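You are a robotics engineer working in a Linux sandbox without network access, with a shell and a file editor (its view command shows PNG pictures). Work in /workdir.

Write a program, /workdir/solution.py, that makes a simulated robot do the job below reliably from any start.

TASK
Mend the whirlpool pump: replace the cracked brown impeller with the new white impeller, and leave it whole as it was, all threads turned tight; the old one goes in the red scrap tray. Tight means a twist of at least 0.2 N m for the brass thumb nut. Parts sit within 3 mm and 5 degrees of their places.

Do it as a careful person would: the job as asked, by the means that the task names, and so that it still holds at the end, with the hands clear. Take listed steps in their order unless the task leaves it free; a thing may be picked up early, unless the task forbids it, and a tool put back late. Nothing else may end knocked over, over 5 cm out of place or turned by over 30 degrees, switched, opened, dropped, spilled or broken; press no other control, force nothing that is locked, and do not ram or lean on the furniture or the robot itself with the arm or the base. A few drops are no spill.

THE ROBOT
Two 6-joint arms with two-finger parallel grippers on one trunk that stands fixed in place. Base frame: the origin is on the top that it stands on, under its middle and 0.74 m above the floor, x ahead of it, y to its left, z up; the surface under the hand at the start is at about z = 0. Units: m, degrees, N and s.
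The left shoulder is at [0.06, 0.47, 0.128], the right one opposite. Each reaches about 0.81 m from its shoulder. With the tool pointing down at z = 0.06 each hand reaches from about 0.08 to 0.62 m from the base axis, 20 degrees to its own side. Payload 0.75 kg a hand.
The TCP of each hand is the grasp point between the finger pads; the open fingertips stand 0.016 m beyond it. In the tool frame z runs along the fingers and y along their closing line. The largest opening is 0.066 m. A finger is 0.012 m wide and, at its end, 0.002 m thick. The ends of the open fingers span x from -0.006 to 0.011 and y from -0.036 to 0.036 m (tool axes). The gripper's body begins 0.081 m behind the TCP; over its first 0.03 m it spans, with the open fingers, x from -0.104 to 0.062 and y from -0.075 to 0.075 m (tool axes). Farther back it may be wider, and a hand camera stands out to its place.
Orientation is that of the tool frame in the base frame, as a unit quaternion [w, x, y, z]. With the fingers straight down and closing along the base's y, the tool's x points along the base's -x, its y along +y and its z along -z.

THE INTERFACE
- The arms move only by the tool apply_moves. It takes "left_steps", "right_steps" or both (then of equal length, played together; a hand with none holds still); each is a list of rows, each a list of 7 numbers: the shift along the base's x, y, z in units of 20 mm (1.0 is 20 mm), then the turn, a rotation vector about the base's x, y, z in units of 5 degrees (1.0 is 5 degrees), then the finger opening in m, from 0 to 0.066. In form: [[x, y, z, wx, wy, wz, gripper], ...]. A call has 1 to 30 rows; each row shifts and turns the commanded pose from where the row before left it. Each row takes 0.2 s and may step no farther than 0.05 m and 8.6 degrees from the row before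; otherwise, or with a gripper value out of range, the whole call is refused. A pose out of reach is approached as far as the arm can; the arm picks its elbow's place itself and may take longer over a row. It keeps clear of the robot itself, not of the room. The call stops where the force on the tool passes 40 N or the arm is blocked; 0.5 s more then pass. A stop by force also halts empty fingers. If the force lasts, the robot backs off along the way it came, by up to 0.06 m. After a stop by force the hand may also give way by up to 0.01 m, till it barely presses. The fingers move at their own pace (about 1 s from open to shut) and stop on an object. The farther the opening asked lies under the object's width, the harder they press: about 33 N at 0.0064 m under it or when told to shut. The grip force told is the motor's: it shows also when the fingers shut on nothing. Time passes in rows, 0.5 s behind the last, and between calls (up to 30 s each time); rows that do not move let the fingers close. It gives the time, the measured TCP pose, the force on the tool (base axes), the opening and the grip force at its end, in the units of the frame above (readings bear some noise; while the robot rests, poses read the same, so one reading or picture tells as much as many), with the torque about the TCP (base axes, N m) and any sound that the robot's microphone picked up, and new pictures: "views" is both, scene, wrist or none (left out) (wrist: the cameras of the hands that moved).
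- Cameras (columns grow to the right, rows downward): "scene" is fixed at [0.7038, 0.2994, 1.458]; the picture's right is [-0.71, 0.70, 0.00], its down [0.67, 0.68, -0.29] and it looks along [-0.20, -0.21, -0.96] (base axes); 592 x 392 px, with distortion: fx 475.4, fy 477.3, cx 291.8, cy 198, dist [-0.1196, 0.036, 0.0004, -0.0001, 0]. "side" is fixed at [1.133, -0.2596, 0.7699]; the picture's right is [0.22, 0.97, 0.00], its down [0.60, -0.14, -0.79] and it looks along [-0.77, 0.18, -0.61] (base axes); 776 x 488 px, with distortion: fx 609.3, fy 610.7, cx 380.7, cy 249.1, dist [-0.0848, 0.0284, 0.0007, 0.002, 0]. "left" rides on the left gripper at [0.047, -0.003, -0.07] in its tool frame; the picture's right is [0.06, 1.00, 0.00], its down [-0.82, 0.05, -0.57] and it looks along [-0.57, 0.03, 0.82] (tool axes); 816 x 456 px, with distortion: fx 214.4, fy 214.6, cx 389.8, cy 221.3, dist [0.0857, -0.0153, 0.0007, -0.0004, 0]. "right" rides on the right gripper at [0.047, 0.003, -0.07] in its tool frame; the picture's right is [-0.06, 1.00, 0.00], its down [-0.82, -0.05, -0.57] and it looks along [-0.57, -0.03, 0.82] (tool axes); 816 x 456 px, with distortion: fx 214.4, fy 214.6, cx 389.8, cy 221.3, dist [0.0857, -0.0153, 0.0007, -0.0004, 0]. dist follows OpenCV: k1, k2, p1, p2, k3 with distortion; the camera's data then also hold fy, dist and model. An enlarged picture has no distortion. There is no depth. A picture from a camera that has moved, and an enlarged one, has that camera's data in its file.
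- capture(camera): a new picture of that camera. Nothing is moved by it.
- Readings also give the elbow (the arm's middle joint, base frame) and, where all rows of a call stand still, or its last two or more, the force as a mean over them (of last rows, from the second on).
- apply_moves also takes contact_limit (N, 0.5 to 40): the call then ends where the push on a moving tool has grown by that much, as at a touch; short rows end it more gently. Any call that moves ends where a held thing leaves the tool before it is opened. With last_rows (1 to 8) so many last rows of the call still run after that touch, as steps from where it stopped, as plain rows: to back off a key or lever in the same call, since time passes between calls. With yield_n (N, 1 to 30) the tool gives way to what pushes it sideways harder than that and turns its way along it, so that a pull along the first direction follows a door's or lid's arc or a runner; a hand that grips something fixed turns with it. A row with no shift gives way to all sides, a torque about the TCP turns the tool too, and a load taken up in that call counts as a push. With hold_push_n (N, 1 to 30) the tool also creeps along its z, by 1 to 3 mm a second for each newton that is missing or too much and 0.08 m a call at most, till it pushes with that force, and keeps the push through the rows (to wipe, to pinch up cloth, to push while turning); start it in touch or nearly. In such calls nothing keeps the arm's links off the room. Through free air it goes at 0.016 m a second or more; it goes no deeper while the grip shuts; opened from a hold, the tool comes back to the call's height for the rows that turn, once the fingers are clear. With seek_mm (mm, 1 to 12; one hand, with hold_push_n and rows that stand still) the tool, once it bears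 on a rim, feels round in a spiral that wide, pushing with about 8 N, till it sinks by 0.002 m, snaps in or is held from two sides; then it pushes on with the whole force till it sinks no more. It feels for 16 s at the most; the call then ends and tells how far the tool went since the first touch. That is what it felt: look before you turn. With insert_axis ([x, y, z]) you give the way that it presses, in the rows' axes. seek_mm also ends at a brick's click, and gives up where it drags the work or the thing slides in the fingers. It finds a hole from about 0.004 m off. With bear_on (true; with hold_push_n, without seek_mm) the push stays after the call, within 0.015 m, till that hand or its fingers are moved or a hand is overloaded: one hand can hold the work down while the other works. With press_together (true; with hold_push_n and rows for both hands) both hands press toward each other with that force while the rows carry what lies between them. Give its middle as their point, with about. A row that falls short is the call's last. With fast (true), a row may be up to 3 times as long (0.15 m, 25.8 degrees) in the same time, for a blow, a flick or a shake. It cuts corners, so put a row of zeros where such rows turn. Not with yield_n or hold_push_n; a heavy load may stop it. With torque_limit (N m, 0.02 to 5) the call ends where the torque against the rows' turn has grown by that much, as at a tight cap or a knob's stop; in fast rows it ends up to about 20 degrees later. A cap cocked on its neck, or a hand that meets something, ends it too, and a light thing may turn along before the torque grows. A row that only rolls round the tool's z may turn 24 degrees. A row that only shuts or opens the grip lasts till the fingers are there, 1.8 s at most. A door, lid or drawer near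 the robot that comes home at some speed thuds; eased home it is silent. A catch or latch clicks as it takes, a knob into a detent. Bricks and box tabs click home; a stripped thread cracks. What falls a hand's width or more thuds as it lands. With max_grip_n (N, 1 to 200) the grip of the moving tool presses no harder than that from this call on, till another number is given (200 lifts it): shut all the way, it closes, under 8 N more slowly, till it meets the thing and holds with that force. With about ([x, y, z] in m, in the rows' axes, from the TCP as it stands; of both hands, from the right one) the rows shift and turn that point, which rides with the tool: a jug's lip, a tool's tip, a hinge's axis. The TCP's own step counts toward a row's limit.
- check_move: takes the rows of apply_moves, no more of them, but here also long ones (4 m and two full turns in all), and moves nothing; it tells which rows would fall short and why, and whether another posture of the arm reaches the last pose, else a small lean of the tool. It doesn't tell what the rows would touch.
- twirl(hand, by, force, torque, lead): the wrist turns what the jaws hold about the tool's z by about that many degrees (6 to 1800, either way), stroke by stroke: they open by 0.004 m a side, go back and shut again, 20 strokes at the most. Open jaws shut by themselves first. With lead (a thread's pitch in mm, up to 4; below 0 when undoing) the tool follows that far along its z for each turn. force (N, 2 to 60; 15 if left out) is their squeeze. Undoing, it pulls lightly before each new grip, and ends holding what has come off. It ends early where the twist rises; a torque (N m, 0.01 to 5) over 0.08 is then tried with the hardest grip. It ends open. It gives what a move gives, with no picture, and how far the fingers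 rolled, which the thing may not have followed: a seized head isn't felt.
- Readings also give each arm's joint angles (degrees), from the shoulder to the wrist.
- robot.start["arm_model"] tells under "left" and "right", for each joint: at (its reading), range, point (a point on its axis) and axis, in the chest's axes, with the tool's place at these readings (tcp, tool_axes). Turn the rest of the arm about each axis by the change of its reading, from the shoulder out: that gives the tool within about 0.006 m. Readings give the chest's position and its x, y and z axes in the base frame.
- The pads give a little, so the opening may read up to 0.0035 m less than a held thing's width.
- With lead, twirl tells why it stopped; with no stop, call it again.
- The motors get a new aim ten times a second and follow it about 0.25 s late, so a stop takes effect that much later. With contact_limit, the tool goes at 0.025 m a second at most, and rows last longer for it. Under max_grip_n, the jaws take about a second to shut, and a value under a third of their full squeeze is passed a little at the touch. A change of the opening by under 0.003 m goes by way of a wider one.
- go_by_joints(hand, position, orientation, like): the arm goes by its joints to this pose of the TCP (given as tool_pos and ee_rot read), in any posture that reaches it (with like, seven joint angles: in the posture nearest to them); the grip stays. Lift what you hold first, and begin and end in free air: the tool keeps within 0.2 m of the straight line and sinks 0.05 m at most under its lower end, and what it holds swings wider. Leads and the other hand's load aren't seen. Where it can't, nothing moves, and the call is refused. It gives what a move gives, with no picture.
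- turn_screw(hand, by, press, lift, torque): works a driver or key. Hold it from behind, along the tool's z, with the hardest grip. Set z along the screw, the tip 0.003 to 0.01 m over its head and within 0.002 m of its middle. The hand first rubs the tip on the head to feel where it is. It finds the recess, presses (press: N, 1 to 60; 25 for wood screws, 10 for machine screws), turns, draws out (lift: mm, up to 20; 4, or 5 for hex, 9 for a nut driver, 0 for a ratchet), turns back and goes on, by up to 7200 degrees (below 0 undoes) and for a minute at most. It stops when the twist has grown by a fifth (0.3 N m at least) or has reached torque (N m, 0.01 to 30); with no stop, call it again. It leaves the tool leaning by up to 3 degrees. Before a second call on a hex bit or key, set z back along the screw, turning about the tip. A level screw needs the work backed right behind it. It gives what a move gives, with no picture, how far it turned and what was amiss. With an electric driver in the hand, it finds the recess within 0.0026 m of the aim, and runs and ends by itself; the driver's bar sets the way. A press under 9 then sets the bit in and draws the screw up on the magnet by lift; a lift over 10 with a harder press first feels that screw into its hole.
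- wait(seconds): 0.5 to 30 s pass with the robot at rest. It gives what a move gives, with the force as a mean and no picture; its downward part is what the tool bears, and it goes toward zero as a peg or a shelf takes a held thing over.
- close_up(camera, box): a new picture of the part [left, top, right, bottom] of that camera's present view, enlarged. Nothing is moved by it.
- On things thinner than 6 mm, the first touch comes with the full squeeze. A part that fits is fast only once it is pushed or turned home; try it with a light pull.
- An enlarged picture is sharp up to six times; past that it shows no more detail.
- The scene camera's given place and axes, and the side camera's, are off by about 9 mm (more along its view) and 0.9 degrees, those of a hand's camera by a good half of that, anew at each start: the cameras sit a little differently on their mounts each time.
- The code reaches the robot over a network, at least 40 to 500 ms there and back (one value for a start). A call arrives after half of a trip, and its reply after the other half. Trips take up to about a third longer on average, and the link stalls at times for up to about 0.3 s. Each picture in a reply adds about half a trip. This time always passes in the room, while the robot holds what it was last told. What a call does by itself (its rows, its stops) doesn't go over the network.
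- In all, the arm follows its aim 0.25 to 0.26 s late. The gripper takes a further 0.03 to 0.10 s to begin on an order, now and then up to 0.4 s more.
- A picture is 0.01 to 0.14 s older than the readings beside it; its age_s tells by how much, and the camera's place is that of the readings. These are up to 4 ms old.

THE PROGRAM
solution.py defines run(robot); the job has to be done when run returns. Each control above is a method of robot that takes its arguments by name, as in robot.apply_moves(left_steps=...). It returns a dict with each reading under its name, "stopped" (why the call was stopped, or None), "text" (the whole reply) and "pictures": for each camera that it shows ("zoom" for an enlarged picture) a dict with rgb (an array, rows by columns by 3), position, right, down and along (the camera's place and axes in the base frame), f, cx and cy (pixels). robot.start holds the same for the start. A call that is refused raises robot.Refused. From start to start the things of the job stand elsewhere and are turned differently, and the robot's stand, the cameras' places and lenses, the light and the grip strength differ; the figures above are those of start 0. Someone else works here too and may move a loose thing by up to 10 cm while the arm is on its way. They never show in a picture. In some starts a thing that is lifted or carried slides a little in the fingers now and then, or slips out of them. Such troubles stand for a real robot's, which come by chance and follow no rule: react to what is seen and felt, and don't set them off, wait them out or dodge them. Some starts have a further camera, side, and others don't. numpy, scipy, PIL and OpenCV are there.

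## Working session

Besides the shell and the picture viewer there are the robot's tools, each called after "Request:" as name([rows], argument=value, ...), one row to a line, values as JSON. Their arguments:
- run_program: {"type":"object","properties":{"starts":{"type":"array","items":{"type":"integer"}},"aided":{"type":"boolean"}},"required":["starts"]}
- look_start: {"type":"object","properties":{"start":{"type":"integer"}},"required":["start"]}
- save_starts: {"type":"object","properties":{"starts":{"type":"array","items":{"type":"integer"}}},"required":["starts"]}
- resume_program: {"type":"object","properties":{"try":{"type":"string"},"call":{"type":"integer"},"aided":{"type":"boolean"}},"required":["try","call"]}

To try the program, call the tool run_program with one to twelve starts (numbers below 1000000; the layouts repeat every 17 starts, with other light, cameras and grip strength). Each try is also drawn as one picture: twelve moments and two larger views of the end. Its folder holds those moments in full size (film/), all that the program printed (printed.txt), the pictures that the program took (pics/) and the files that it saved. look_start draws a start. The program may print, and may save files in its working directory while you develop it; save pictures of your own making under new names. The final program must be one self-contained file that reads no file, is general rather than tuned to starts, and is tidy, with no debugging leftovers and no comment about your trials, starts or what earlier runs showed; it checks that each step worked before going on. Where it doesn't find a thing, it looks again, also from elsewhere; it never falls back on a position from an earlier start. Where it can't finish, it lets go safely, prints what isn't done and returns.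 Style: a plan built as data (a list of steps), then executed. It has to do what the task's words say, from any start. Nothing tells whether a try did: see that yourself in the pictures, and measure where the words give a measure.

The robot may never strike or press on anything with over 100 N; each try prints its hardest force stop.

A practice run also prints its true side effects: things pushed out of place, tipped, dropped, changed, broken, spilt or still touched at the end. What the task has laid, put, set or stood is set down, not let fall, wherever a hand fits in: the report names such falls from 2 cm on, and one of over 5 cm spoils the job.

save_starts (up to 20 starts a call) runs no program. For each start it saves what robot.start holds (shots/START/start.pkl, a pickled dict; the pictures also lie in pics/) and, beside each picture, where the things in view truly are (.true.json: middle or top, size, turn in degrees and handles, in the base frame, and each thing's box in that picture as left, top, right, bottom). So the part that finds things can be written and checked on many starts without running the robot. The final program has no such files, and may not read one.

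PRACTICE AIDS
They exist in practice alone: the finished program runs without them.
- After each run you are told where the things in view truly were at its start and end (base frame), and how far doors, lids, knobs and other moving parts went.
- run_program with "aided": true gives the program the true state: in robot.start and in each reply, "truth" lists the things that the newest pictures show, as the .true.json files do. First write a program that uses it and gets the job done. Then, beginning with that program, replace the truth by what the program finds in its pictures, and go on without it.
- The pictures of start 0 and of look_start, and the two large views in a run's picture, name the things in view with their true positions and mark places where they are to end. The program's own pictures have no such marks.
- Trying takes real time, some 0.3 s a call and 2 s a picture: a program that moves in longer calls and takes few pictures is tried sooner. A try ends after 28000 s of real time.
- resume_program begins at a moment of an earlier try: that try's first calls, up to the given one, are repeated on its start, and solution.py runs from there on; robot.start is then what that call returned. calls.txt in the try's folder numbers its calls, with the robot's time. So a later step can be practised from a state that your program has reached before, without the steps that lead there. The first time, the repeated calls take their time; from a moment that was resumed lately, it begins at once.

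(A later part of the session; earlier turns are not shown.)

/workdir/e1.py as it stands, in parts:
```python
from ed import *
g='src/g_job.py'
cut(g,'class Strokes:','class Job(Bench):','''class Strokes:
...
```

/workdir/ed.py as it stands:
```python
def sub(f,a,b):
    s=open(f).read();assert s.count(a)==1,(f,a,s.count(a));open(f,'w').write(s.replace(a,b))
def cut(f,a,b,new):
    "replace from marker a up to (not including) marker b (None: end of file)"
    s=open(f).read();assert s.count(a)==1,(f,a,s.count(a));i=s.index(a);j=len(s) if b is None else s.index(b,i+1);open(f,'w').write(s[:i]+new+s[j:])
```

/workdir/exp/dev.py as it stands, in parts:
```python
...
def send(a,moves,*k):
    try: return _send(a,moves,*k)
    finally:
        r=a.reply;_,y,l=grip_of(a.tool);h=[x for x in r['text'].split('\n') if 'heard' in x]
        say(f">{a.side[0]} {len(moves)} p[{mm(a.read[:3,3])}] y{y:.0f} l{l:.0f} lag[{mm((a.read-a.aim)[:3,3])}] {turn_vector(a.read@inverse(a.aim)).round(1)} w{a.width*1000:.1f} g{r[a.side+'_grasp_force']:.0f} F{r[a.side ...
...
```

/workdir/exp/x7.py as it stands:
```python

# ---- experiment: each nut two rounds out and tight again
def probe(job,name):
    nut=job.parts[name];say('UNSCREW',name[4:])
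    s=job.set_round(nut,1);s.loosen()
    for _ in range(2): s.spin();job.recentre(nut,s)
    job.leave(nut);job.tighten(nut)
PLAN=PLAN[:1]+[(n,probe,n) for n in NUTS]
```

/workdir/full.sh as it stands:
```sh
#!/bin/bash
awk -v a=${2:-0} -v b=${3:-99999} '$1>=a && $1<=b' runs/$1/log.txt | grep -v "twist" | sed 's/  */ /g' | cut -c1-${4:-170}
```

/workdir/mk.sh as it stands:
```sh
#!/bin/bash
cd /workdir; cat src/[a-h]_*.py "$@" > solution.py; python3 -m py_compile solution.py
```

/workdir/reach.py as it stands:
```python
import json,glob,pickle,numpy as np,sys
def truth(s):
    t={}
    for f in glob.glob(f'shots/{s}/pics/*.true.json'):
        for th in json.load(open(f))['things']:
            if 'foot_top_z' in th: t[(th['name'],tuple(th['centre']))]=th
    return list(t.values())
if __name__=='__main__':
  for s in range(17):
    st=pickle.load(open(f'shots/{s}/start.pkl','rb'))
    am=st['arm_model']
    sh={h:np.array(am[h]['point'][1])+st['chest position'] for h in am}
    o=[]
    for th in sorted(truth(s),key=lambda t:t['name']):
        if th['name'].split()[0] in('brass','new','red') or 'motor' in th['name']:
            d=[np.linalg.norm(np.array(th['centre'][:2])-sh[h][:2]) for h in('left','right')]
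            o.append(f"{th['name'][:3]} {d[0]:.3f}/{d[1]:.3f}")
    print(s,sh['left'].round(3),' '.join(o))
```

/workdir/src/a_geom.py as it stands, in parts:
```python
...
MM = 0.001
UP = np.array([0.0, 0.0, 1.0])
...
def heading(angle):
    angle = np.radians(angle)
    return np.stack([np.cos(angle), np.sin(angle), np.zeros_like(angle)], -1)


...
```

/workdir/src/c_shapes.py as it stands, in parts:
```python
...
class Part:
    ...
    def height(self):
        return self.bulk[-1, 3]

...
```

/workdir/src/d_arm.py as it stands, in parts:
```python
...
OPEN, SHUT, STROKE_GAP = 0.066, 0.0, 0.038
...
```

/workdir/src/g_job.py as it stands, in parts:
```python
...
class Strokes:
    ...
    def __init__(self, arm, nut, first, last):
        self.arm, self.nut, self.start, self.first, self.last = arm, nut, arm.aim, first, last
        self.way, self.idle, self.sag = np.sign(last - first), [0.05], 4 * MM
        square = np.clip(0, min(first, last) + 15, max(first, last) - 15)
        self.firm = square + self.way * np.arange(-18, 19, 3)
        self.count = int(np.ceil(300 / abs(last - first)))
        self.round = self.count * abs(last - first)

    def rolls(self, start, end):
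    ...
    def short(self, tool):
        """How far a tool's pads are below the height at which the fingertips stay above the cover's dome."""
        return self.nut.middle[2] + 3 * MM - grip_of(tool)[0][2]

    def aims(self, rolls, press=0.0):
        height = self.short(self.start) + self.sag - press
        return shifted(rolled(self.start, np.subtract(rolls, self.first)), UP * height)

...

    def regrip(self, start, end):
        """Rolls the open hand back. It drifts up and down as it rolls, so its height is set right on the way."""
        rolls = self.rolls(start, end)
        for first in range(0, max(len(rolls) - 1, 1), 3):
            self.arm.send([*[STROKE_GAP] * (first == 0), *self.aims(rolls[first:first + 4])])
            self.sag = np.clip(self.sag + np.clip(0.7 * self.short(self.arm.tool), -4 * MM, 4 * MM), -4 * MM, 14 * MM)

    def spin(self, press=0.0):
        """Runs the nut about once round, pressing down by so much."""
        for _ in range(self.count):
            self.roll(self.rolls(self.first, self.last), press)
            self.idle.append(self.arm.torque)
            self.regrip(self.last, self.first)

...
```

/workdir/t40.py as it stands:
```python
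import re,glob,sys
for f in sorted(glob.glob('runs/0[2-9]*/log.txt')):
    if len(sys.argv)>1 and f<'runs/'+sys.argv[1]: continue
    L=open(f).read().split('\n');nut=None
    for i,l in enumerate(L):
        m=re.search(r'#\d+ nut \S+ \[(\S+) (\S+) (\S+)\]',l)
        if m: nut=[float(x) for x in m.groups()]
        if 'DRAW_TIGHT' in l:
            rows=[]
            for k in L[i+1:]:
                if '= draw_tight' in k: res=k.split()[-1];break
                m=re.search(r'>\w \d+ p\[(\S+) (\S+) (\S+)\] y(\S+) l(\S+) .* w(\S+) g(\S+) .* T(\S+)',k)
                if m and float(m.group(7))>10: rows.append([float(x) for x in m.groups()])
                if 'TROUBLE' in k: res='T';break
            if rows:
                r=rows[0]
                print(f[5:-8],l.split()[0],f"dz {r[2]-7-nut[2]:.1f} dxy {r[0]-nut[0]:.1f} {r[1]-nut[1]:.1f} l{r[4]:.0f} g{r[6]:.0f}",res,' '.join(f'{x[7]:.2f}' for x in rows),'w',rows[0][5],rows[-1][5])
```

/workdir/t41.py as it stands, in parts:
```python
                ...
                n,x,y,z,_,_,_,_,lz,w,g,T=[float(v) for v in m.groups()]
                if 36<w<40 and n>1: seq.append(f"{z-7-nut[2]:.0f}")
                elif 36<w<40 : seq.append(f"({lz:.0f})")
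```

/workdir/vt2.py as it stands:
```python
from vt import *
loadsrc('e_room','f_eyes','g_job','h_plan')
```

```bash
cd /workdir; sed -i 's/if 36<w<40 and n>1: seq.append(f"{z-7-nut\[2\]:.0f}")/if 36<w<40 and n>1: seq.append(f"{z-7-nut[2]:.0f}")\n                elif g>10 and n>3: seq.append("\/")/; s/elif on and re.search(.PICK/elif on and re.search('"'"'PICK/' t41.py; echo 'print(head," ".join(seq))' | sed 's/^/    if on: /' >> t41.py; python3 t41.py 031 | cut -c1-260; python3 t40.py 031; for r in 159 163 158 2; do grep -o "^ *[0-9]* .*TRUTH.*moto [^|]*" runs/031_start$r/log.txt | sed 's/^ *\([0-9]*\) .*moto/\1:/' | cut -d' ' -f1-3,5 | tr '\n' '|'; echo; done
```

```text
031_158 10 UN l lean0 -140..160: 24 28 / 37 40 35 / 27 28 41 37 34 (-3) / 24 26 38 39 35 (-1)
031_158 49 TI l lean0 -140..160: / 30 26 29 34 41 (-1) / 37 24 29 37 39 (-3) 36 (-1) 28 30 30
031_158 95 UN l lean0 -105..160: 34 33 / 32 35 / 33 31 34 35 / 34 30 33 36 (-1) / 32 30 34 35 / 33 31 33 35 (-1)
031_158 137 TI l lean0 -105..160: / 28 32 32 38 / 34 29 30 39 (2) / 34 29 31 38 / 34 29 31 37 (-1) 38 (2) 35 32 32
031_158 195 UN l lean20 -35..35: 23 / 30 / 34 33 / 30 34 / 33 36 / 32 35 / 33 33 (-5) / 33 33 / 29 34 / 33 34 / 30 33 / 31 35 (-5)
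031_158 246 TI l lean20 -35..35: / 24 27 / 30 29 / 30 30 / 31 29 / 29 29 (-18) 29 29 31 29 29 29 (-17) 29 30 32 30 33 28 (-18) 30
031_159 8 UN r lean0 -160..160: 35 33 33 / 34 33 34 / 35 33 32 32 33 (-2) / 35 31 32 32 33 (-2)
031_159 50 TI r lean0 -105..160: / 34 34 35 34 / 33 33 33 33 (2) 33 33 33 (1) 34 31 31
031_159 101 UN r lean0 -160..105: 34 29 29 / 33 35 36 / 37 28 31 37 / 36 30 29 37 (-3) / 35 28 28 38 / 38 28 30 36 (-4)
031_159 155 TI r lean0 -160..110: / 28 29 36 39 / 34 31 36 34 (1) 31 31 37 33 30 30 36 34 (0) 35 (-1) 29 29
031_159 234 UN r lean0 -135..160: 34 34 / 33 33 33 / 34 30 30 30 35 / 36 34 31 31 33 (-6) / 35 31 33 33 33 / 35 32 32 32 34 (-6)
031_159 281 TI r lean0 -140..160: / 30 32 35 36 36 (2) / 33 33 32 32 32 (-2) 32 32 35 34 34 (2) 34 33 32 32 33 (-0) 34 (0) 34 32 28
031_163 10 UN l lean0 -150..155: 36 28 / 31 38 35 / 30 29 35 36 36 (3) / 30 30 34 37 37 (3)
031_163 49 TI l lean0 -150..155: / 33 30 32 31 38 (-1) 35 27 31 33 38 (-1) 37 (3) 29 30
031_163 109 UN l lean0 -115..160: 36 33 / 34 35 / 31 30 35 37 / 31 31 34 35 (-0) / 33 30 35 34 / 33 30 36 34 (-0)
031_163 152 TI l lean0 -115..160: / 31 32 33 38 / 33 30 30 37 (3) / 34 30 31 37 / 36 29 30 37 (3) 37 (3) 32 30 30
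031_163 214 UN l lean12 -70..70: 22 / 34 36 / 33 35 33 / 30 35 35 / 31 34 34 (-2) / 29 35 33 / 32 34 33 / 30 36 34 (-2)
031_163 268 TI l lean12 -70..70: / 24 26 29 / 32 33 33 / 33 33 33 (-14) 32 34 33 31 32 32 32 33 34 (-14) 32 (-12) 35
031_2 8 UN r lean0 -160..160: 31 31 31 / 32 36 36 / 36 30 30 35 35 (-3) / 34 30 31 34 35 (-3)
031_2 49 TI r lean0 -160..160: / 30 30 30 34 36 (-3) 36 32 32 34 35 (-2) 34 (-2) 34 30 30
031_2 109 UN l lean0 -160..160: 37 33 32 / 32 35 35 / 32 30 35 34 33 (-0) / 31 31 36 34 34 (-1)
031_2 153 TI l lean0 -160..160: / 30 32 33 33 36 (0) 37 32 29 30 38 (1) 38 (4) 32 32 32
031_2 215 UN r lean3 -130..160: 21 24 / 30 41 37 / 32 28 31 40 36 / 32 27 29 42 39 (-7) / 28 27 29 39 38 / 30 28 29 42 42 (-6)
031_2 264 TI r lean0 -130..160: / 26 25 35 39 35 / 26 27 35 40 36 (-3) / 26 28 38 39 36 / 23 25 36 38 36 (-2) 33 (-4) 27 28 28
031_start158 84 dz 30.5 dxy 0.6 -0.5 l-0 g33 True 0.02 0.21 0.27 0.27 0.37 w 26.2 26.2
031_start158 182 dz 32.1 dxy 1.7 -1.2 l0 g32 True 0.05 0.18 0.11 0.09 0.30 0.38 0.44 w 26.0 25.1
031_start158 297 dz 29.0 dxy -1.6 1.6 l18 g33 False -0.02 0.08 0.03 0.05 0.10 0.11 0.13 0.14 0.12 0.15 0.16 0.19 0.23 w 26.7 26.2
031_start158 329 dz 29.9 dxy -2.4 2.0 l18 g33 True 0.05 0.10 0.08 0.02 0.14 0.00 0.09 0.09 0.24 0.23 0.34 0.39 0.36 w 26.5 25.0
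031_start159 88 dz 31.3 dxy 0.4 1.1 l0 g33 True 0.07 0.22 0.18 0.27 0.33 0.36 0.42 w 25.4 25.4
031_start159 221 dz 29.2 dxy 0.5 1.6 l-0 g33 True 0.05 0.15 0.22 0.24 0.31 0.29 0.38 0.42 w 24.9 24.9
031_start159 362 dz 28.4 dxy 1.5 0.4 l-0 g33 True -0.08 0.24 0.25 0.31 0.34 0.37 0.43 w 26.1 26.2
031_start163 99 dz 30.2 dxy 0.1 -0.4 l-0 g33 True 0.05 0.25 0.34 0.37 0.44 w 25.1 24.7
031_start163 196 dz 30.4 dxy 1.5 -1.2 l-1 g33 True 0.01 0.23 0.20 0.12 0.07 0.13 0.25 0.26 0.30 0.34 0.36 0.43 w 25.9 25.0
031_start163 335 dz 35.2 dxy -1.8 1.8 l12 g33 True 0.01 0.27 0.20 0.21 0.08 0.11 0.17 0.24 0.44 w 26.8 25.1
031_start2 100 dz 30.0 dxy 0.5 1.5 l-0 g33 True 0.09 0.39 0.44 w 25.6 25.6
031_start2 202 dz 31.9 dxy 0.9 -1.3 l-0 g33 True -0.04 0.05 0.29 0.32 0.33 0.38 0.43 w 25.5 25.1
031_start2 367 dz 28.2 dxy 0.3 1.1 l0 g34 True 0.01 0.28 0.50 w 25.5 25.5
2: 177 -76 y140|37: 175 -77 y141|103: 175 -77 y141|138: 174 -78 y142|176: 173 -78 y142|262: 174 -78 y142|277: 174 -79 y142|299: 174 -81 y141|375: 174 -82 y140|
4: 337 67 y112|66: 336 68 y111|97: 335 68 y111|194: 335 68 y111|290: 335 69 y111|326: 336 69 y112|
4: 379 65 y125|36: 378 65 y124|120: 378 66 y124|248: 378 66 y124|295: 378 67 y125|327: 378 68 y125|
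2: 277 -17 y147|112: 277 -17 y147|218: 277 -17 y147|245: 277 -19 y146|342: 278 -21 y144|376: 278 -22 y144|
```

```bash
cd /workdir; ./full.sh 031_start2 215 262 150 | grep -v "TRUTH\|twist" | cut -d' ' -f2,4-
```

```text
215 #32 pump12 0.87 [279.1 -19.9 135.7] y144.7 ax(-0.6,0.8)
215 #33 nut 0.91 [235.0 44.3 139.8] y124.7 ax(-0.9,0.4)
215 = see_pump [73.0 -26.8 5.4] y-20.0 ax(0.0,0.5)
215 UNSCREW third nut
215 SET_ROUND third nut 1
215 = stance (right [-0.2 -0.3 7.0] y55.7 ax(1.4,2.1) DOWN -130 160)
216 >l 18 p[299.6 470.9 335.6] y-0 l15 lag[1.5 0.9 3.8] [-0.7 0.2 -0.4] w45.9 g0 F[6.9, -0.9, 7.8] T-0.01 
217 >r 25 p[349.1 -48.3 220.8] y-74 l-0 lag[0.9 -1.5 -4.0] [-1.6 0.6 -0.2] w46.0 g0 F[0.4, -0.2, 2.2] T0.02 
218 #34 pump12 0.84 [282.2 -17.3 134.3] y144.0 ax(-0.8,-0.5)
218 #35 nut 0.92 [357.0 -38.5 142.2] y-16.0 ax(-0.8,-0.1)
218 = see_pump [-73.1 -26.9 7.0] y-160.0 ax(0.2,-0.3)
219 >r 7 p[355.4 -39.5 205.5] y-74 l-1 lag[-1.5 -0.7 -2.5] [-1.1 0.3 -0.2] w46.0 g0 F[-9.1, -12.5, -4.9] T-0.05 
220 >r 7 p[355.9 -40.0 211.1] y-75 l-1 lag[-1.4 -1.0 -0.4] [-1.2 0.2 -0.4] w46.0 g0 F[0.6, 2.8, 5.1] T-0.02 
222 #36 nut 0.84 [355.8 -39.1 141.6] y-16.0 ax(0.0,0.5)
223 >r 2 p[356.8 -39.1 177.9] y-74 l-1 lag[-0.5 -0.1 -14.1] [-2.4 0.9 -0.3] w46.0 g0 F[12.6, 19.8, 6.0] T0.02 
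224 >r 1 p[356.8 -39.2 177.9] y-74 l-1 lag[-0.5 -0.2 -14.1] [-2.4 0.9 -0.3] w46.0 g0 F[12.2, 18.5, 5.6] T0.03 
226 #37 nut 0.86 [355.8 -39.3 140.7] y-16.0 ax(0.0,0.4)
226 LOOSEN
227 >r 5 p[357.2 -39.7 168.4] y-7 l1 lag[-0.1 -0.7 -16.3] [-2. 0.5 -0.5] w38.2 g0 F[10.0, 15.3, 1.2] T0.00 
228 >r 3 p[356.7 -39.5 171.2] y38 l2 lag[-0.6 -0.5 -17.5] [-1.7 0.7 -0.4] w38.2 g0 F[12.0, 18.0, 3.3] T0.04 
229 >r 8 p[355.9 -41.9 172.1] y73 l1 lag[-1.4 -2.9 -20.6] [-2.1 1.4 -0.6] w25.0 g33 F[-13.4, -19.2, -22.2] T-0.08 
230 >r 5 p[358.4 -41.1 177.7] y10 l2 lag[1.1 -2.1 -15.0] [-1.7 0.5 -0.1] w38.0 g0 F[2.7, 3.7, -3.0] T0.08 
231 >r 4 p[357.8 -41.5 189.1] y-53 l-0 lag[0.5 -2.5 -5.6] [-1.5 0.3 -0.3] w38.0 g0 F[3.1, 3.1, 3.1] T-0.00 
232 >r 2 p[357.7 -41.2 184.9] y-74 l-1 lag[0.4 -2.2 -5.8] [-1.6 0.2 -0. ] w38.0 g0 F[1.0, 0.5, 0.0] T0.02 
233 >r 15 p[357.2 -42.0 184.6] y-145 l-2 lag[-0.1 -3.0 -3.1] [-1.1 1.3 -0.9] w25.0 g33 F[-2.5, -5.0, 3.4] T-0.07 
234 >r 5 p[357.6 -40.5 179.9] y-211 l1 lag[0.3 -1.5 -7.8] [-0.7 1.2 0.1] w38.1 g0 F[5.0, 8.5, 4.3] T-0.01 
235 >r 4 p[358.6 -40.3 176.1] y82 l2 lag[1.3 -1.3 -12.1] [-0.8 1. 0. ] w38.1 g0 F[11.6, 16.5, 5.7] T0.03 
236 >r 4 p[358.1 -41.6 178.7] y15 l2 lag[0.8 -2.6 -12.7] [-1.5 0.6 -0.1] w38.1 g0 F[0.8, 2.0, -1.6] T0.00 
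237 >r 4 p[358.0 -42.2 187.9] y-52 l-0 lag[0.7 -3.2 -4.9] [-1.6 0.4 0. ] w38.1 g0 F[-6.9, -9.7, -3.8] T0.02 
238 >r 2 p[357.9 -41.8 184.2] y-74 l-1 lag[0.6 -2.8 -4.6] [-1.6 0.4 0. ] w38.1 g0 F[-11.4, -15.9, -7.0] T-0.04 
239 >r 15 p[356.8 -42.4 183.3] y-145 l-1 lag[-0.5 -3.4 -3.0] [-1.2 1.4 -0.8] w25.1 g33 F[-5.6, -6.2, 1.1] T-0.03 
240 >r 5 p[357.5 -39.8 179.3] y-211 l1 lag[0.2 -0.8 -7.0] [-0.7 1.3 0.2] w38.0 g0 F[5.9, 9.4, 5.6] T-0.01 
241 >r 4 p[358.9 -40.1 175.0] y82 l2 lag[1.6 -1.1 -12.3] [-0.9 1. -0.4] w38.0 g0 F[11.4, 15.9, 6.1] T-0.03 
242 >r 4 p[357.8 -41.4 177.1] y15 l2 lag[0.5 -2.4 -14.2] [-1.6 0.4 -0. ] w38.0 g0 F[-2.8, -5.3, -6.1] T0.02 
243 >r 4 p[357.3 -41.7 189.3] y-52 l-0 lag[-0.0 -2.7 -4.5] [-1.5 0.2 0. ] w38.0 g0 F[-10.5, -16.8, -7.2] T-0.04 
244 >r 2 p[357.8 -40.9 186.3] y-74 l-1 lag[0.5 -1.9 -3.5] [-1.5 0.3 0.1] w38.0 g0 F[-1.2, -2.1, 1.0] T-0.01 
246 #38 nut 0.86 [356.6 -43.1 142.7] y-16.0 ax(0.2,0.4)
247 >r 1 p[357.1 -41.6 181.2] y-74 l-1 lag[0.7 -1.1 -6.7] [-1.8 0.5 -0. ] w38.0 g0 F[6.3, 11.0, 5.1] T-0.00 
247 = recentre 0.008056
248 >r 15 p[357.6 -41.7 180.1] y-145 l-1 lag[1.2 -1.2 -7.8] [-1.1 1.4 -1.1] w24.7 g33 F[-5.3, -9.5, -1.2] T-0.09 
249 >r 5 p[357.4 -41.7 177.6] y-211 l1 lag[1.0 -1.2 -10.3] [-1.1 1.3 0.1] w37.9 g0 F[1.6, 2.5, -1.6] T-0.02 
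250 >r 4 p[358.2 -41.8 176.5] y82 l2 lag[1.8 -1.3 -15.0] [-1.1 1.2 -0.1] w37.9 g0 F[14.7, 19.8, 6.0] T0.02 
251 >r 4 p[357.2 -43.1 179.1] y15 l1 lag[0.8 -2.6 -16.4] [-1.9 0.6 -0. ] w37.9 g0 F[-2.1, -3.0, -5.9] T0.00 
252 >r 4 p[356.6 -43.5 188.9] y-52 l-0 lag[0.2 -3.0 -7.8] [-1.8 0.4 -0.2] w37.9 g0 F[-5.4, -9.2, -5.4] T0.03 
253 >r 2 p[356.7 -42.7 188.2] y-74 l-1 lag[0.3 -2.2 -4.5] [-1.6 0.2 0.1] w37.9 g0 F[3.5, 5.2, 4.0] T-0.01 
254 >r 15 p[356.5 -42.8 187.5] y-145 l-2 lag[0.1 -2.3 -1.4] [-0.8 1.1 -0.9] w24.9 g33 F[-2.9, -4.5, 1.9] T-0.06 
255 >r 5 p[356.3 -41.3 179.8] y-211 l1 lag[-0.1 -0.8 -9.1] [-0.8 1.4 0.1] w38.4 g0 F[9.3, 13.2, 5.7] T-0.03 
256 >r 4 p[357.9 -41.6 178.2] y82 l2 lag[1.5 -1.1 -12.7] [-0.9 1.1 -0.1] w38.4 g0 F[10.2, 14.9, 4.4] T0.02 
257 >r 4 p[357.2 -43.2 179.0] y15 l2 lag[0.8 -2.7 -15.1] [-1.8 0.5 -0. ] w38.4 g0 F[-0.7, -3.1, -4.9] T-0.03 
258 >r 4 p[356.8 -43.5 191.8] y-52 l-0 lag[0.4 -3.0 -4.9] [-1.5 0.2 -0.2] w38.4 g0 F[-0.3, -0.6, 1.4] T0.01 
259 >r 2 p[357.3 -42.7 191.2] y-74 l-1 lag[0.9 -2.2 -1.5] [-1.4 0.1 0.1] w38.4 g0 F[0.4, 0.6, 3.5] T-0.04 
261 #39 nut 0.85 [356.4 -43.0 144.2] y-16.0 ax(0.0,0.4)
262 >r 1 p[356.7 -43.4 184.3] y-74 l-1 lag[1.1 -2.7 -5.9] [-1.7 0.5 -0. ] w38.4 g0 F[4.8, 8.6, 5.6] T0.03 
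262 = recentre 0.009519
```

```bash
cd /workdir; cat > e2.py <<'E'
from ed import *
g='src/g_job.py'
sub(g,'''        self.way, self.idle, self.sag = np.sign(last - first), [0.05], 4 * MM
        square = np.clip(0, min(first, last) + 15, max(first, last) - 15)
        self.firm = square + self.way * np.arange(-18, 19, 3)
''','''        square = np.clip(0, min(first, last) + 15, max(first, last) - 15)
        self.firm, self.idle = square + np.sign(last - first) * np.arange(-18, 19, 3), [0.05]
        self.sag = np.array([4, 0, 7]) * MM
        self.lift = self.sag @ (heading(first) + UP)
''')
sub(g,'self.short(self.start) + self.sag - press','self.short(self.start) + self.lift - press')
cut(g,'    def regrip(self, start, end):','    def spin(self','''    def regrip(self, start, end):
        """Rolls the open hand back, and keeps its height. It sags by a wave of the roll, which is learnt on the way."""
        rolls = self.rolls(start, end)
        legs = [rolls[first:first + 4] for first in range(0, len(rolls) - 1, 3)]
        for count, leg in enumerate(legs + [[end]] * 3):
            if count >= len(legs) and abs(self.short(self.arm.tool)) < 4 * MM:
                break
            wave = heading(leg[-1]) + UP
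            self.lift = np.clip(self.sag @ wave, -5 * MM, 20 * MM)
            self.arm.send([STROKE_GAP, *self.aims(leg)])
            self.sag += 0.4 * np.clip(self.short(self.arm.tool), -8 * MM, 8 * MM) * wave

''')
E
python3 e2.py; sed -n 1,50p src/a_geom.py; ./mk.sh exp/dev.py exp/x7.py
```

```text
from contextlib import suppress
from copy import copy
from dataclasses import dataclass
from functools import cached_property, partial
from itertools import product

import cv2
import numpy as np
from scipy.spatial import ConvexHull
from scipy.spatial.transform import Rotation

MM = 0.001
UP = np.array([0.0, 0.0, 1.0])


# ---------------------------------------------------------------- poses

def pose(position=(0, 0, 0), rotation=None):
    """A 4 x 4 pose from a position and a 3 x 3 rotation."""
    matrix = np.eye(4)
    matrix[:3, 3] = position
    if rotation is not None:
        matrix[:3, :3] = rotation
    return matrix


def turn(vector):
    """The rotation matrix of a rotation vector given in degrees."""
    return cv2.Rodrigues(np.radians(np.asarray(vector, float)))[0]


def turn_vector(rotation):
    return Rotation.from_matrix(rotation[:3, :3]).as_rotvec(degrees=True)


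def turn_onto(first, second):
    """The shortest rotation from one direction to another."""
    return turn(unit(np.cross(first, second)) * angle_between(first, second))


def upright(position, yaw=0.0):
    return pose(position, turn([0, 0, yaw]))


def inverse(matrix):
    return pose(-matrix[:3, :3].T @ matrix[:3, 3], matrix[:3, :3].T)


def carry(matrix, points):
    return np.asarray(points) @ matrix[:3, :3].T + matrix[:3, 3]
```

```bash
cd /workdir; export OMP_NUM_THREADS=1; ./mk.sh; timeout 280 python3 fake.py 2 2>&1 | tail -8; ./mk.sh exp/dev.py
```

```text
2 1534s calls 729 pics 229 cpu 78 Tr0/320 Gfir:r0,0c1 P(0.09,-0.18) Tl0/320 Gsec:l0,0c2 P(0.27,0.21) Tr2/285 Gthi:r10,-60c6 P(-0.03,-0.18) Gcov:l10,0c9 P(-0.18,0.18) Gbro:l10,0c3 P(0.06,0.20) Gwhi:l10,15c3 Gcov:l10,0c4 Gfir:r0,0c1 Tr0/320 Gsec:l0,0c1 Tl0/320 Gthi:r10,0c7 Tr3/285 []
```

Request:
run_program(starts=[172,173,178,179], aided=true)

```text
start 172: the program ran to its end; ended at 871 s after 475 calls; force stops 0; side effects: none; picture: runs/032_start172/film.png
truly, at the start (base frame, m): pump motor middle [0.277, -0.017, 0.081], turned 147.0 degrees; pump cover middle [0.277, -0.016, 0.167], turned 147.0 degrees; new white impeller middle [0.404, 0.173, 0.016], turned 73.0 degrees; brass thumb nut middle [0.234, -0.082, 0.16], turned 147.0 degrees; brass thumb nut middle [0.353, -0.035, 0.16], turned 147.0 degrees; brass thumb nut middle [0.23, 0.045, 0.16], turned 147.0 degrees; cracked brown impeller middle [0.277, -0.017, 0.155], turned 147.0 degrees; scrap top [0.063, 0.2, 0.004], turned 169.0 degrees; red scrap tray middle [0.063, 0.2, 0.015], turned 169.0 degrees; green spares tray middle [0.546, -0.201, 0.007], turned 124.0 degrees; pump leaflet middle [0.428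, -0.406, 0.133], turned 140.0 degrees
truly, at the end (base frame, m): pump motor middle [0.296, -0.018, 0.081], turned 155.0 degrees; pump cover middle [0.297, -0.017, 0.167], turned 156.0 degrees; new white impeller middle [0.404, 0.173, 0.016], turned 73.0 degrees; brass thumb nut middle [0.112, -0.178, 0.019], turned -117.0 degrees; brass thumb nut middle [0.505, -0.005, 0.011], turned -38.0 degrees; brass thumb nut middle [0.266, 0.21, 0.019], turned -164.0 degrees; cracked brown impeller middle [0.296, -0.018, 0.155], turned 155.0 degrees; scrap top [0.063, 0.2, 0.004], turned 169.0 degrees; pump leaflet middle [0.428, -0.406, 0.133], turned 140.0 degrees; yellow t-shirt middle [0.277, -0.573, 0.034]
find the pump and the things round it
unscrew the first nut and lay it aside
unscrew the second nut and lay it aside
unscrew the third nut and lay it aside
   (call 333, t 627.1)
  the right arm was stopped in row 8 (right hand): the held thing left the tool; the commanded pose is now the measured one
   (call 400, t 724.2)
  the fingers do not get round the third nut
   (call 424, t 766.5)
  the right arm was stopped in row 9 (right hand): the held thing left the tool; the commanded pose is now the measured one
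   (call 449, t 808.0)
  the fingers do not get round the third nut
   (call 467, t 841.8)
  the fingers have no nut between them
   (call 472, t 857.8)
  the third nut is not in its place on the pump
Not done: unscrew the third nut and lay it aside; lift the cover off and lay it aside; pull the brown impeller off and put it in the red tray; push the white impeller onto the shaft; put the cover back; screw the first nut on tight; screw the second nut on tight; screw the third nut on tight; take the hands away
sim 871.3 real 1580 cpu 107

start 173: the program ran to its end; ended at 1555 s after 927 calls; force stops 0; side effects: none; picture: runs/032_start173/film.png
truly, at the start (base frame, m): pump motor middle [0.242, -0.046, 0.081], turned -170.0 degrees; pump cover middle [0.242, -0.045, 0.167], turned -170.0 degrees; new white impeller middle [0.475, -0.101, 0.016], turned 38.0 degrees; brass thumb nut middle [0.256, -0.122, 0.16], turned -170.0 degrees; brass thumb nut middle [0.309, -0.006, 0.16], turned -170.0 degrees; brass thumb nut middle [0.165, -0.032, 0.16], turned -170.0 degrees; cracked brown impeller middle [0.242, -0.046, 0.155], turned -170.0 degrees; scrap top [0.066, 0.158, 0.004], turned 151.0 degrees; red scrap tray middle [0.066, 0.158, 0.015], turned 151.0 degrees; green spares tray middle [0.516, -0.248, 0.007], turned 135.0 degrees; pump leaflet middle [0.435, -0.459, 0.133], turned 129.0 degrees
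truly, at the end (base frame, m): pump motor middle [0.243, -0.05, 0.081], turned -171.0 degrees; pump cover middle [0.243, -0.05, 0.167], turned -171.0 degrees; new white impeller middle [0.243, -0.05, 0.155], turned 66.0 degrees; brass thumb nut middle [0.256, -0.127, 0.16], turned 62.0 degrees; brass thumb nut middle [0.311, -0.012, 0.16], turned -89.0 degrees; brass thumb nut middle [0.166, -0.036, 0.16], turned 132.0 degrees; cracked brown impeller middle [0.058, 0.152, 0.02], turned 170.0 degrees; scrap top [0.066, 0.158, 0.004], turned 151.0 degrees; pump leaflet middle [0.435, -0.459, 0.133], turned 129.0 degrees; yellow t-shirt middle [0.277, -0.644, 0.034]
find the pump and the things round it
unscrew the first nut and lay it aside
unscrew the second nut and lay it aside
unscrew the third nut and lay it aside
lift the cover off and lay it aside
pull the brown impeller off and put it in the red tray
push the white impeller onto the shaft
put the cover back
screw the first nut on tight
screw the second nut on tight
screw the third nut on tight
take the hands away
The pump is mended.
sim 1554.5 real 2529 cpu 219

start 178: the program ran to its end; ended at 1470 s after 1007 calls; force stops 0; side effects: none; picture: runs/032_start178/film.png
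truly, at the start (base frame, m): pump motor middle [0.301, -0.052, 0.081], turned -178.0 degrees; pump cover middle [0.301, -0.052, 0.167], turned -178.0 degrees; new white impeller middle [0.486, -0.253, 0.02], turned -139.0 degrees; brass thumb nut middle [0.304, -0.13, 0.16], turned -178.0 degrees; brass thumb nut middle [0.373, -0.022, 0.16], turned -178.0 degrees; brass thumb nut middle [0.227, -0.028, 0.16], turned -178.0 degrees; cracked brown impeller middle [0.301, -0.052, 0.155], turned -178.0 degrees; scrap top [0.104, 0.15, 0.004], turned 154.0 degrees; red scrap tray middle [0.104, 0.15, 0.015], turned 154.0 degrees; pump leaflet middle [0.428, -0.456, 0.133], turned 142.0 degrees; green spares tray middle [0.516, -0.247, 0.007], turned 135.0 degrees
truly, at the end (base frame, m): pump motor middle [0.314, -0.065, 0.081], turned 179.0 degrees; pump cover middle [0.314, -0.065, 0.167], turned -180.0 degrees; new white impeller middle [0.314, -0.065, 0.155], turned -121.0 degrees; brass thumb nut middle [0.313, -0.143, 0.16], turned 57.0 degrees; brass thumb nut middle [0.388, -0.039, 0.16], turned 13.0 degrees; brass thumb nut middle [0.241, -0.038, 0.16], turned 104.0 degrees; cracked brown impeller middle [0.107, 0.143, 0.02], turned -157.0 degrees; scrap top [0.104, 0.15, 0.004], turned 154.0 degrees; pump leaflet middle [0.428, -0.456, 0.133], turned 142.0 degrees; yellow t-shirt middle [0.277, -0.644, 0.034]
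find the pump and the things round it
unscrew the first nut and lay it aside
unscrew the second nut and lay it aside
unscrew the third nut and lay it aside
   (call 283, t 452.6)
  the right arm was stopped in row 6 (right hand): the held thing left the tool; the commanded pose is now the measured one
lift the cover off and lay it aside
pull the brown impeller off and put it in the red tray
push the white impeller onto the shaft
put the cover back
screw the first nut on tight
screw the second nut on tight
screw the third nut on tight
take the hands away
The pump is mended.
sim 1469.6 real 2489 cpu 208

start 179: the program ran to its end; ended at 1865 s after 999 calls; force stops 0; side effects: none; picture: runs/032_start179/film.png
truly, at the start (base frame, m): pump motor middle [0.234, -0.069, 0.081], turned 177.0 degrees; pump cover middle [0.234, -0.068, 0.167], turned 177.0 degrees; new white impeller middle [0.517, -0.246, 0.02], turned -14.0 degrees; brass thumb nut middle [0.23, -0.147, 0.16], turned 177.0 degrees; brass thumb nut middle [0.308, -0.046, 0.16], turned 177.0 degrees; brass thumb nut middle [0.162, -0.039, 0.16], turned 177.0 degrees; cracked brown impeller middle [0.234, -0.069, 0.155], turned 177.0 degrees; scrap top [0.099, 0.185, 0.004], turned 168.0 degrees; pump leaflet middle [0.414, -0.407, 0.133], turned 129.0 degrees; green spares tray middle [0.524, -0.21, 0.007], turned 129.0 degrees
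truly, at the end (base frame, m): pump motor middle [0.246, -0.082, 0.081], turned 172.0 degrees; pump cover middle [0.246, -0.082, 0.167], turned 173.0 degrees; new white impeller middle [0.246, -0.082, 0.155], turned 52.0 degrees; brass thumb nut middle [0.235, -0.159, 0.16], turned -56.0 degrees; brass thumb nut middle [0.322, -0.065, 0.16], turned 52.0 degrees; brass thumb nut middle [0.177, -0.046, 0.16], turned -108.0 degrees; cracked brown impeller middle [0.1, 0.189, 0.02], turned 154.0 degrees; scrap top [0.099, 0.185, 0.004], turned 168.0 degrees; pump leaflet middle [0.414, -0.407, 0.133], turned 129.0 degrees; yellow t-shirt middle [0.277, -0.573, 0.034]
find the pump and the things round it
unscrew the first nut and lay it aside
unscrew the second nut and lay it aside
unscrew the third nut and lay it aside
   (call 317, t 606.9)
  the fingers have no nut between them
   (call 349, t 677.6)
  the fingers have no nut between them
   (call 354, t 694.3)
  the third nut is not in its place on the pump
lift the cover off and lay it aside
pull the brown impeller off and put it in the red tray
push the white impeller onto the shaft
put the cover back
screw the first nut on tight
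screw the second nut on tight
screw the third nut on tight
take the hands away
The pump is mended.
sim 1865.2 real 2836 cpu 281
```

```bash
cd /workdir; python3 t41.py 032 | grep -v " TI " | cut -c1-330; ./full.sh 032_start172 290 345 150 | grep -v "twist" | cut -d' ' -f2,4-
```

```text
032_172 10 UN r lean0 -160..160: 36 36 36 / 33 32 35 / 37 34 29 29 34 (-0) / 36 35 34 31 33 (-1) / 34 31 35 32 35 (-1) / 33 32 34 33 33 (1) / 33 32 33 32 32 (-3) / 32 32 35 33 35 (1) / 35 33 32 32 33 (-1) / 34 33 34 31 33 (-1)
032_172 135 UN l lean0 -160..160: / 36 35 39 36 33 (0) / 33 33 33 32 32 (1) / 33 33 36 32 32 (-1) / 33 31 34 33 33 (-0) / 35 33 34 32 33 (-0) / 29 30 33 33 34 (-0) / 38 33 34 32 32 (-0) / 33 32 34 33 33 (1)
032_172 254 UN r lean3 -130..160: 30 36 / 31 31 33 / 36 31 35 30 34 / 33 32 35 33 33 (-8) / 32 34 33 31 38 32 / 33 31 33 30 36 (-5) / 34 32 34 29 34 / 32 34 36 30 36 (-5) / 38 29 35 30 32 / 35 33 35 35 32 (-6) /
032_172 335 UN r lean0 -130..160: 
032_172 402 UN r lean2 -125..160: / 39 30 34 31 40 32 /
032_172 426 UN r lean2 -125..160: 
032_172 451 UN r lean8 -120..160: / 33 33 32 38 34 /
032_172 469 UN r lean8 -115..160: 
032_173 10 UN r lean0 -160..115: 36 36 37 / 33 30 34 / 37 30 31 32 / 34 34 32 34 (-2) / 35 32 32 33 / 34 33 33 33 (-3) / 34 31 34 33 / 34 32 32 33 (-4) / 33 34 34 32 / 34 32 33 33 (-3) / 34 32 33 33 / 34 32 34 32 (-1)
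032_173 127 UN r lean0 -155..150: 36 37 / 31 30 32 / 36 34 32 31 34 (-4) / 36 31 35 32 32 (-6) / 33 32 34 33 34 (-6) / 34 32 34 32 32 (-6) / 34 32 34 32 33 (-4) / 34 33 34 33 32 (-7) / 32 32 34 33 33 (-6) / 37 31 34 34 34 (-3)
032_173 247 UN r lean3 -160..160: 26 33 38 36 / 26 34 36 / 34 30 33 29 39 34 (-4) / 34 36 32 27 34 (-4) / 30 36 34 32 34 (-6) / 30 34 34 30 34 (-7) / 31 32 35 31 36 (-5) / 37 32 34 29 36 (-2) / 35 32 35 29 34 (-3) / 30 36 34 31 35 (-7)
032_178 10 UN r lean0 -160..115: 35 36 35 / 34 31 34 / 38 32 31 34 / 34 33 31 31 (-3) / 35 32 33 34 / 33 33 32 33 (-3) / 35 33 33 34 / 33 32 32 32 (-5) / 29 33 34 34 / 37 34 34 32 (-3) / 35 33 33 34 / 31 32 32 32 (-4)
032_178 133 UN r lean0 -150..155: 34 35 / 35 30 33 / 36 32 30 30 32 (-7) / 32 34 34 33 33 (-5) / 34 31 33 32 33 (-8) / 33 33 36 33 34 (-5) / 36 32 33 32 32 (-8) / 32 34 34 34 33 (-8) / 31 31 33 32 35 (-6) / 38 34 32 32 32 (-7)
032_178 254 UN r lean10 -90..160: 31 35 / 34 29 / 32 31 30 31 / 29 38 33 32 (-14) /
032_178 285 UN r lean8 -160..160: 30 36 34 / 33 34 37 33 / 38 30 31 32 32 (-1) / 40 31 34 32 32 (-1) / 26 34 34 30 40 34 (2) / 37 31 33 30 30 (1) / 34 30 37 31 35 (3) / 35 34 33 33 27 35 (-0)
032_179 8 UN r lean0 -160..105: 37 38 36 / 33 31 35 / 38 30 30 34 / 36 33 32 35 (1) / 35 32 32 34 / 33 33 33 33 (1) / 34 32 33 33 / 34 33 32 34 (-0) / 32 34 33 34 / 32 33 33 32 (-0) / 33 33 33 33 / 32 33 33 33 (1)
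032_179 131 UN r lean0 -160..140: 37 36 36 / 31 31 36 / 38 33 30 30 35 (-1) / 35 33 33 31 34 (-0) / 34 31 34 32 34 (-2) / 33 33 34 32 35 (-0) / 34 32 33 31 33 (-2) / 32 32 35 33 33 (-2) / 34 33 34 31 34 (-1) / 33 33 34 33 33 (-1)
032_179 254 UN r lean0 -105..160: 38 38 36 / 29 34 / 36 29 27 28 32 / 34 33 35 34 (-9) / 30 33 34 31 / 33 32 35 32 (-9) / 33 33 34 32 / 34 30 34 33 (-9) / 35 33 34 34 /
032_179 319 UN r lean0 -105..160: / 35 34 32 32 / 34 32 33 31 (-9) / 38 34 34 31 /
032_179 351 UN r lean0 -110..160: 
290 >r 5 p[358.0 -41.8 181.8] y15 l1 lag[1.5 -1.5 -11.8] [-0.6 1.1 0.3] w37.9 g0 F[7.4, 9.7, 0.3] T0.00 
291 >r 5 p[357.1 -43.5 179.9] y-52 l-1 lag[0.6 -3.2 -10.8] [-1.7 0.2 0.1] w37.9 g0 F[0.3, 0.3, -4.7] T0.02 
292 >r 3 p[357.4 -43.4 186.9] y-74 l-1 lag[0.9 -3.1 -3.9] [-1.7 -0.3 0.1] w37.9 g0 F[-5.1, -7.6, -4.1] T0.05 
293 >r 2 p[357.6 -43.0 181.3] y-74 l-1 lag[1.1 -2.7 -5.4] [-1.8 -0.2 -0.2] w37.9 g0 F[10.4, 15.1, 6.3] T0.03 
294 >r 15 p[358.4 -43.4 182.1] y-145 l-1 lag[1.9 -3.1 -4.6] [-2.5 0.9 -0.9] w25.1 g33 F[-6.3, -10.2, -3.8] T-0.05 
295 >r 5 p[355.1 -41.8 182.2] y-211 l1 lag[-1.4 -1.5 -5.1] [-2.1 1.8 0.5] w37.9 g0 F[-5.7, -9.4, -5.3] T-0.03 
296 >r 5 p[356.1 -41.5 180.2] y83 l2 lag[-0.4 -1.2 -11.7] [-1.3 2.3 0.7] w37.9 g0 F[14.4, 21.5, 5.5] T-0.01 
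297 >r 5 p[358.5 -42.3 181.7] y15 l1 lag[2.0 -2.0 -12.1] [-0.7 1. 0.1] w37.9 g0 F[14.5, 20.9, 6.1] T0.02 
298 >r 5 p[357.7 -42.9 178.6] y-52 l-1 lag[1.2 -2.6 -10.5] [-1.4 0.1 0.2] w37.9 g0 F[3.4, 5.6, -2.1] T0.02 
299 >r 3 p[357.4 -43.3 185.0] y-74 l-1 lag[0.9 -3.0 -4.8] [-1.8 -0.2 0.1] w37.9 g0 F[-6.6, -10.5, -7.2] T0.02 
300 TRUTH moto 279 -20 81 y145 t0 | cove 279 -20 167 y145 t0 | impe 404 173 16 y73 t0 | nut 354 -40 163 y-106 t0 | impe 279 -20 155 y145 t0
301 #50 nut 0.83 [357.3 -44.6 143.0] y-15.9 ax(0.2,0.4)
302 >r 1 p[357.0 -43.3 185.8] y-74 l-1 lag[0.6 -2.1 -5.1] [-1.7 -0.3 0.1] w37.9 g0 F[2.2, 3.6, 0.7] T0.06 
302 = recentre 0.00855
303 >r 15 p[357.9 -44.0 187.2] y-145 l-1 lag[1.5 -2.8 -3.7] [-2.3 1. -0.8] w25.4 g34 F[-4.1, -6.2, 0.4] T-0.02 
304 >r 5 p[356.7 -42.7 184.3] y-210 l1 lag[0.3 -1.5 -4.6] [-1.8 1.7 0.7] w38.3 g0 F[8.0, 12.2, 4.6] T-0.06 
305 >r 5 p[357.1 -41.5 182.1] y82 l2 lag[0.7 -0.3 -11.9] [-1.1 2.1 0.3] w38.3 g0 F[14.8, 22.1, 6.6] T0.03 
306 >r 5 p[358.6 -43.3 184.1] y15 l1 lag[2.2 -2.1 -11.8] [-0.7 1. -0. ] w38.3 g0 F[14.7, 20.3, 5.7] T0.06 
307 >r 5 p[356.7 -44.0 178.8] y-51 l-1 lag[0.3 -2.8 -11.1] [-1.7 0.3 0.4] w38.3 g0 F[-0.3, -0.7, -5.6] T0.03 
308 >r 3 p[356.9 -44.8 184.2] y-74 l-1 lag[0.5 -3.6 -6.9] [-1.8 -0. 0.1] w38.3 g0 F[-1.8, -1.4, -2.5] T0.02 
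309 >r 15 p[356.8 -44.3 185.6] y-145 l-0 lag[0.4 -3.1 -5.5] [-2.7 1.2 -0.7] w25.0 g33 F[1.6, 1.1, 0.3] T-0.05 
310 >r 5 p[356.7 -42.0 182.1] y-211 l1 lag[0.3 -0.8 -6.1] [-1.9 1.7 0.3] w38.2 g0 F[1.4, 3.5, -0.4] T-0.01 
311 >r 5 p[357.1 -41.0 184.1] y83 l2 lag[0.7 0.2 -11.0] [-1.1 2.1 0.6] w38.2 g0 F[12.4, 17.7, 3.9] T-0.05 
312 >r 5 p[358.4 -42.7 185.6] y15 l1 lag[2.0 -1.5 -10.8] [-0.7 1. 0.1] w38.2 g0 F[13.1, 17.2, 4.2] T0.01 
313 >r 5 p[356.9 -43.8 179.9] y-52 l-1 lag[0.5 -2.6 -10.9] [-1.7 0.2 0. ] w38.2 g0 F[-0.2, -1.9, -5.6] T-0.01 
314 >r 3 p[357.1 -44.7 186.1] y-74 l-1 lag[0.7 -3.5 -5.4] [-1.9 -0. 0.2] w38.2 g0 F[-4.9, -8.2, -6.2] T0.02 
315 TRUTH nut 354 -40 165 y111 t0 | nut 266 210 19 y-164 t0
316 #51 nut 0.85 [357.2 -44.8 145.0] y-15.9 ax(0.5,0.4)
317 >r 1 p[356.1 -44.2 188.9] y-74 l-1 lag[-0.5 -2.9 -4.6] [-1.8 -0.1 -0. ] w38.2 g0 F[-7.8, -12.4, -7.0] T0.05 
317 = recentre 0.01057
318 >r 15 p[357.0 -44.5 191.2] y-145 l-1 lag[0.4 -3.2 -2.3] [-2.2 0.9 -0.9] w25.1 g33 F[4.2, 6.3, 5.2] T-0.04 
319 >r 5 p[355.4 -42.0 189.7] y-211 l1 lag[-1.2 -0.7 -0.0] [-1.6 1.5 0.5] w38.0 g0 F[-0.1, 2.1, 2.4] T-0.05 
320 >r 5 p[356.2 -41.5 181.0] y82 l2 lag[-0.4 -0.2 -11.4] [-1. 2. 0.5] w38.0 g0 F[14.1, 18.8, 5.3] T0.00 
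321 >r 5 p[358.5 -42.4 187.1] y15 l1 lag[1.9 -1.1 -11.4] [-0.8 0.9 0.2] w38.0 g0 F[14.5, 21.6, 7.4] T0.06 
322 >r 5 p[357.3 -43.0 182.3] y-52 l-1 lag[0.7 -1.7 -9.8] [-1.6 0.3 0. ] w38.0 g0 F[2.1, 2.4, -2.8] T0.02 
323 >r 3 p[357.0 -43.9 184.2] y-74 l-1 lag[0.4 -2.6 -7.7] [-2. -0.1 0.1] w38.0 g0 F[-4.7, -7.2, -6.7] T0.00 
324 >r 15 p[357.1 -45.6 190.7] y-145 l-1 lag[0.5 -4.3 -1.2] [-2.4 0.9 -0.6] w25.1 g34 F[-12.9, -20.2, -8.3] T0.06 
325 >r 5 p[356.3 -42.0 186.6] y-210 l1 lag[-0.3 -0.7 -1.5] [-1.5 1.5 0.7] w38.3 g0 F[5.0, 7.8, 5.5] T-0.02 
326 >r 5 p[356.6 -41.6 184.9] y82 l2 lag[-0.0 -0.3 -9.1] [-1. 1.9 0.5] w38.3 g0 F[13.9, 20.3, 5.8] T0.00 
327 >r 5 p[358.1 -42.9 187.1] y15 l1 lag[1.5 -1.6 -11.4] [-0.5 0.9 0.2] w38.3 g0 F[14.9, 19.4, 6.0] T0.01 
328 >r 5 p[357.0 -43.9 186.6] y-52 l-1 lag[0.4 -2.6 -7.1] [-1.5 0.1 0. ] w38.3 g0 F[-2.7, -3.6, -3.7] T-0.00 
329 >r 3 p[357.0 -44.1 184.1] y-74 l-1 lag[0.4 -2.8 -6.2] [-1.6 -0.1 -0. ] w38.3 g0 F[1.3, 0.3, -2.4] T0.04 
330 TRUTH nut 354 -40 166 y-33 t0 | tray 546 -201 7 y124 t0 | leaf 428 -406 133 y140 t0
331 #52 nut 0.83 [357.5 -44.4 146.1] y-15.9 ax(0.1,0.4)
332 >r 1 p[356.8 -44.4 185.7] y-74 l-1 lag[-0.1 -2.9 -5.7] [-1.7 -0. -0. ] w38.3 g0 F[-7.4, -9.9, -6.5] T0.00 
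332 = recentre 0.01166
333 >r 15 p[344.7 -39.2 186.7] y19 l0 lag[0.0 0.0 0.0] [0. 0. 0.] w0.0 g25 F[-10.7, -15.3, -7.8] T-0.02 stopped in row 8 (right hand): the held
333 !!TROUBLE the right arm was stopped in row 8 (right hand): the held thing left the tool; the commanded pose is now the measured one
333 RECOVER
334 >r 1 p[344.2 -37.9 186.4] y19 l0 lag[-0.5 1.3 -0.3] [ 0.1 -0.1 -0.5] w45.3 g0 F[3.4, 6.3, 3.1] T0.00 
335 >r 5 p[341.4 -42.4 227.1] y19 l0 lag[0.4 2.3 -4.6] [-0.2 0.1 -0.3] w45.3 g0 F[-5.2, -9.0, -8.0] T0.02 
335 UNSCREW third nut
335 SET_ROUND third nut 1
335 = stance (right [0.0 0.0 7.0] y0.0 ax(0.0,0.0) DOWN -130 160)
336 >r 19 p[348.6 -55.8 236.2] y-75 l2 lag[-0.0 1.3 5.1] [-1.5 -0.9 -0.1] w45.3 g0 F[-1.4, -1.4, 3.3] T-0.02 
337 TRUTH moto 285 -20 81 y149 t0 | cove 286 -19 167 y149 t0 | nut 362 -34 166 y-91 t0 | impe 285 -20 155 y149 t0 | tray 63 200 15 y169 t0
337 #53 pump10 0.72 [290.6 -21.0 134.3] y146.2 ax(-0.1,0.3)
337 #54 nut 0.88 [366.1 -39.4 146.8] y-13.8 ax(0.1,0.2)
337 = see_pump [-73.0 -26.7 12.3] y-160.0 ax(-0.2,0.0)
338 >r 7 p[358.9 -49.2 212.2] y-75 l1 lag[-0.7 0.9 3.0] [-1.8 -0.7 -0.3] w45.3 g0 F[-10.4, -14.9, -6.7] T0.01 
339 >r 7 p[359.9 -47.7 213.1] y-75 l-0 lag[-1.2 0.4 2.3] [-1.7 -0.5 -0.4] w45.3 g0 F[-13.1, -18.3, -9.2] T-0.05 
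340 TRUTH nut 112 -178 19 y-117 t0
341 #55 nut 0.86 [365.6 -38.8 146.7] y-13.8 ax(-0.0,0.2)
342 >r 7 p[359.1 -46.3 217.7] y-75 l-1 lag[-1.4 1.7 6.2] [-0.9 -0.9 -0.3] w45.3 g0 F[1.6, 1.5, 4.8] T0.02 
343 >r 7 p[360.3 -47.9 211.8] y-75 l0 lag[-0.3 1.3 4.3] [-1.4 -0.9 -0.6] w45.3 g0 F[-6.3, -8.1, -2.2] T-0.03 
345 #56 nut 0.73 [365.6 -38.1 147.2] y-13.8 ax(0.1,-0.2)
```

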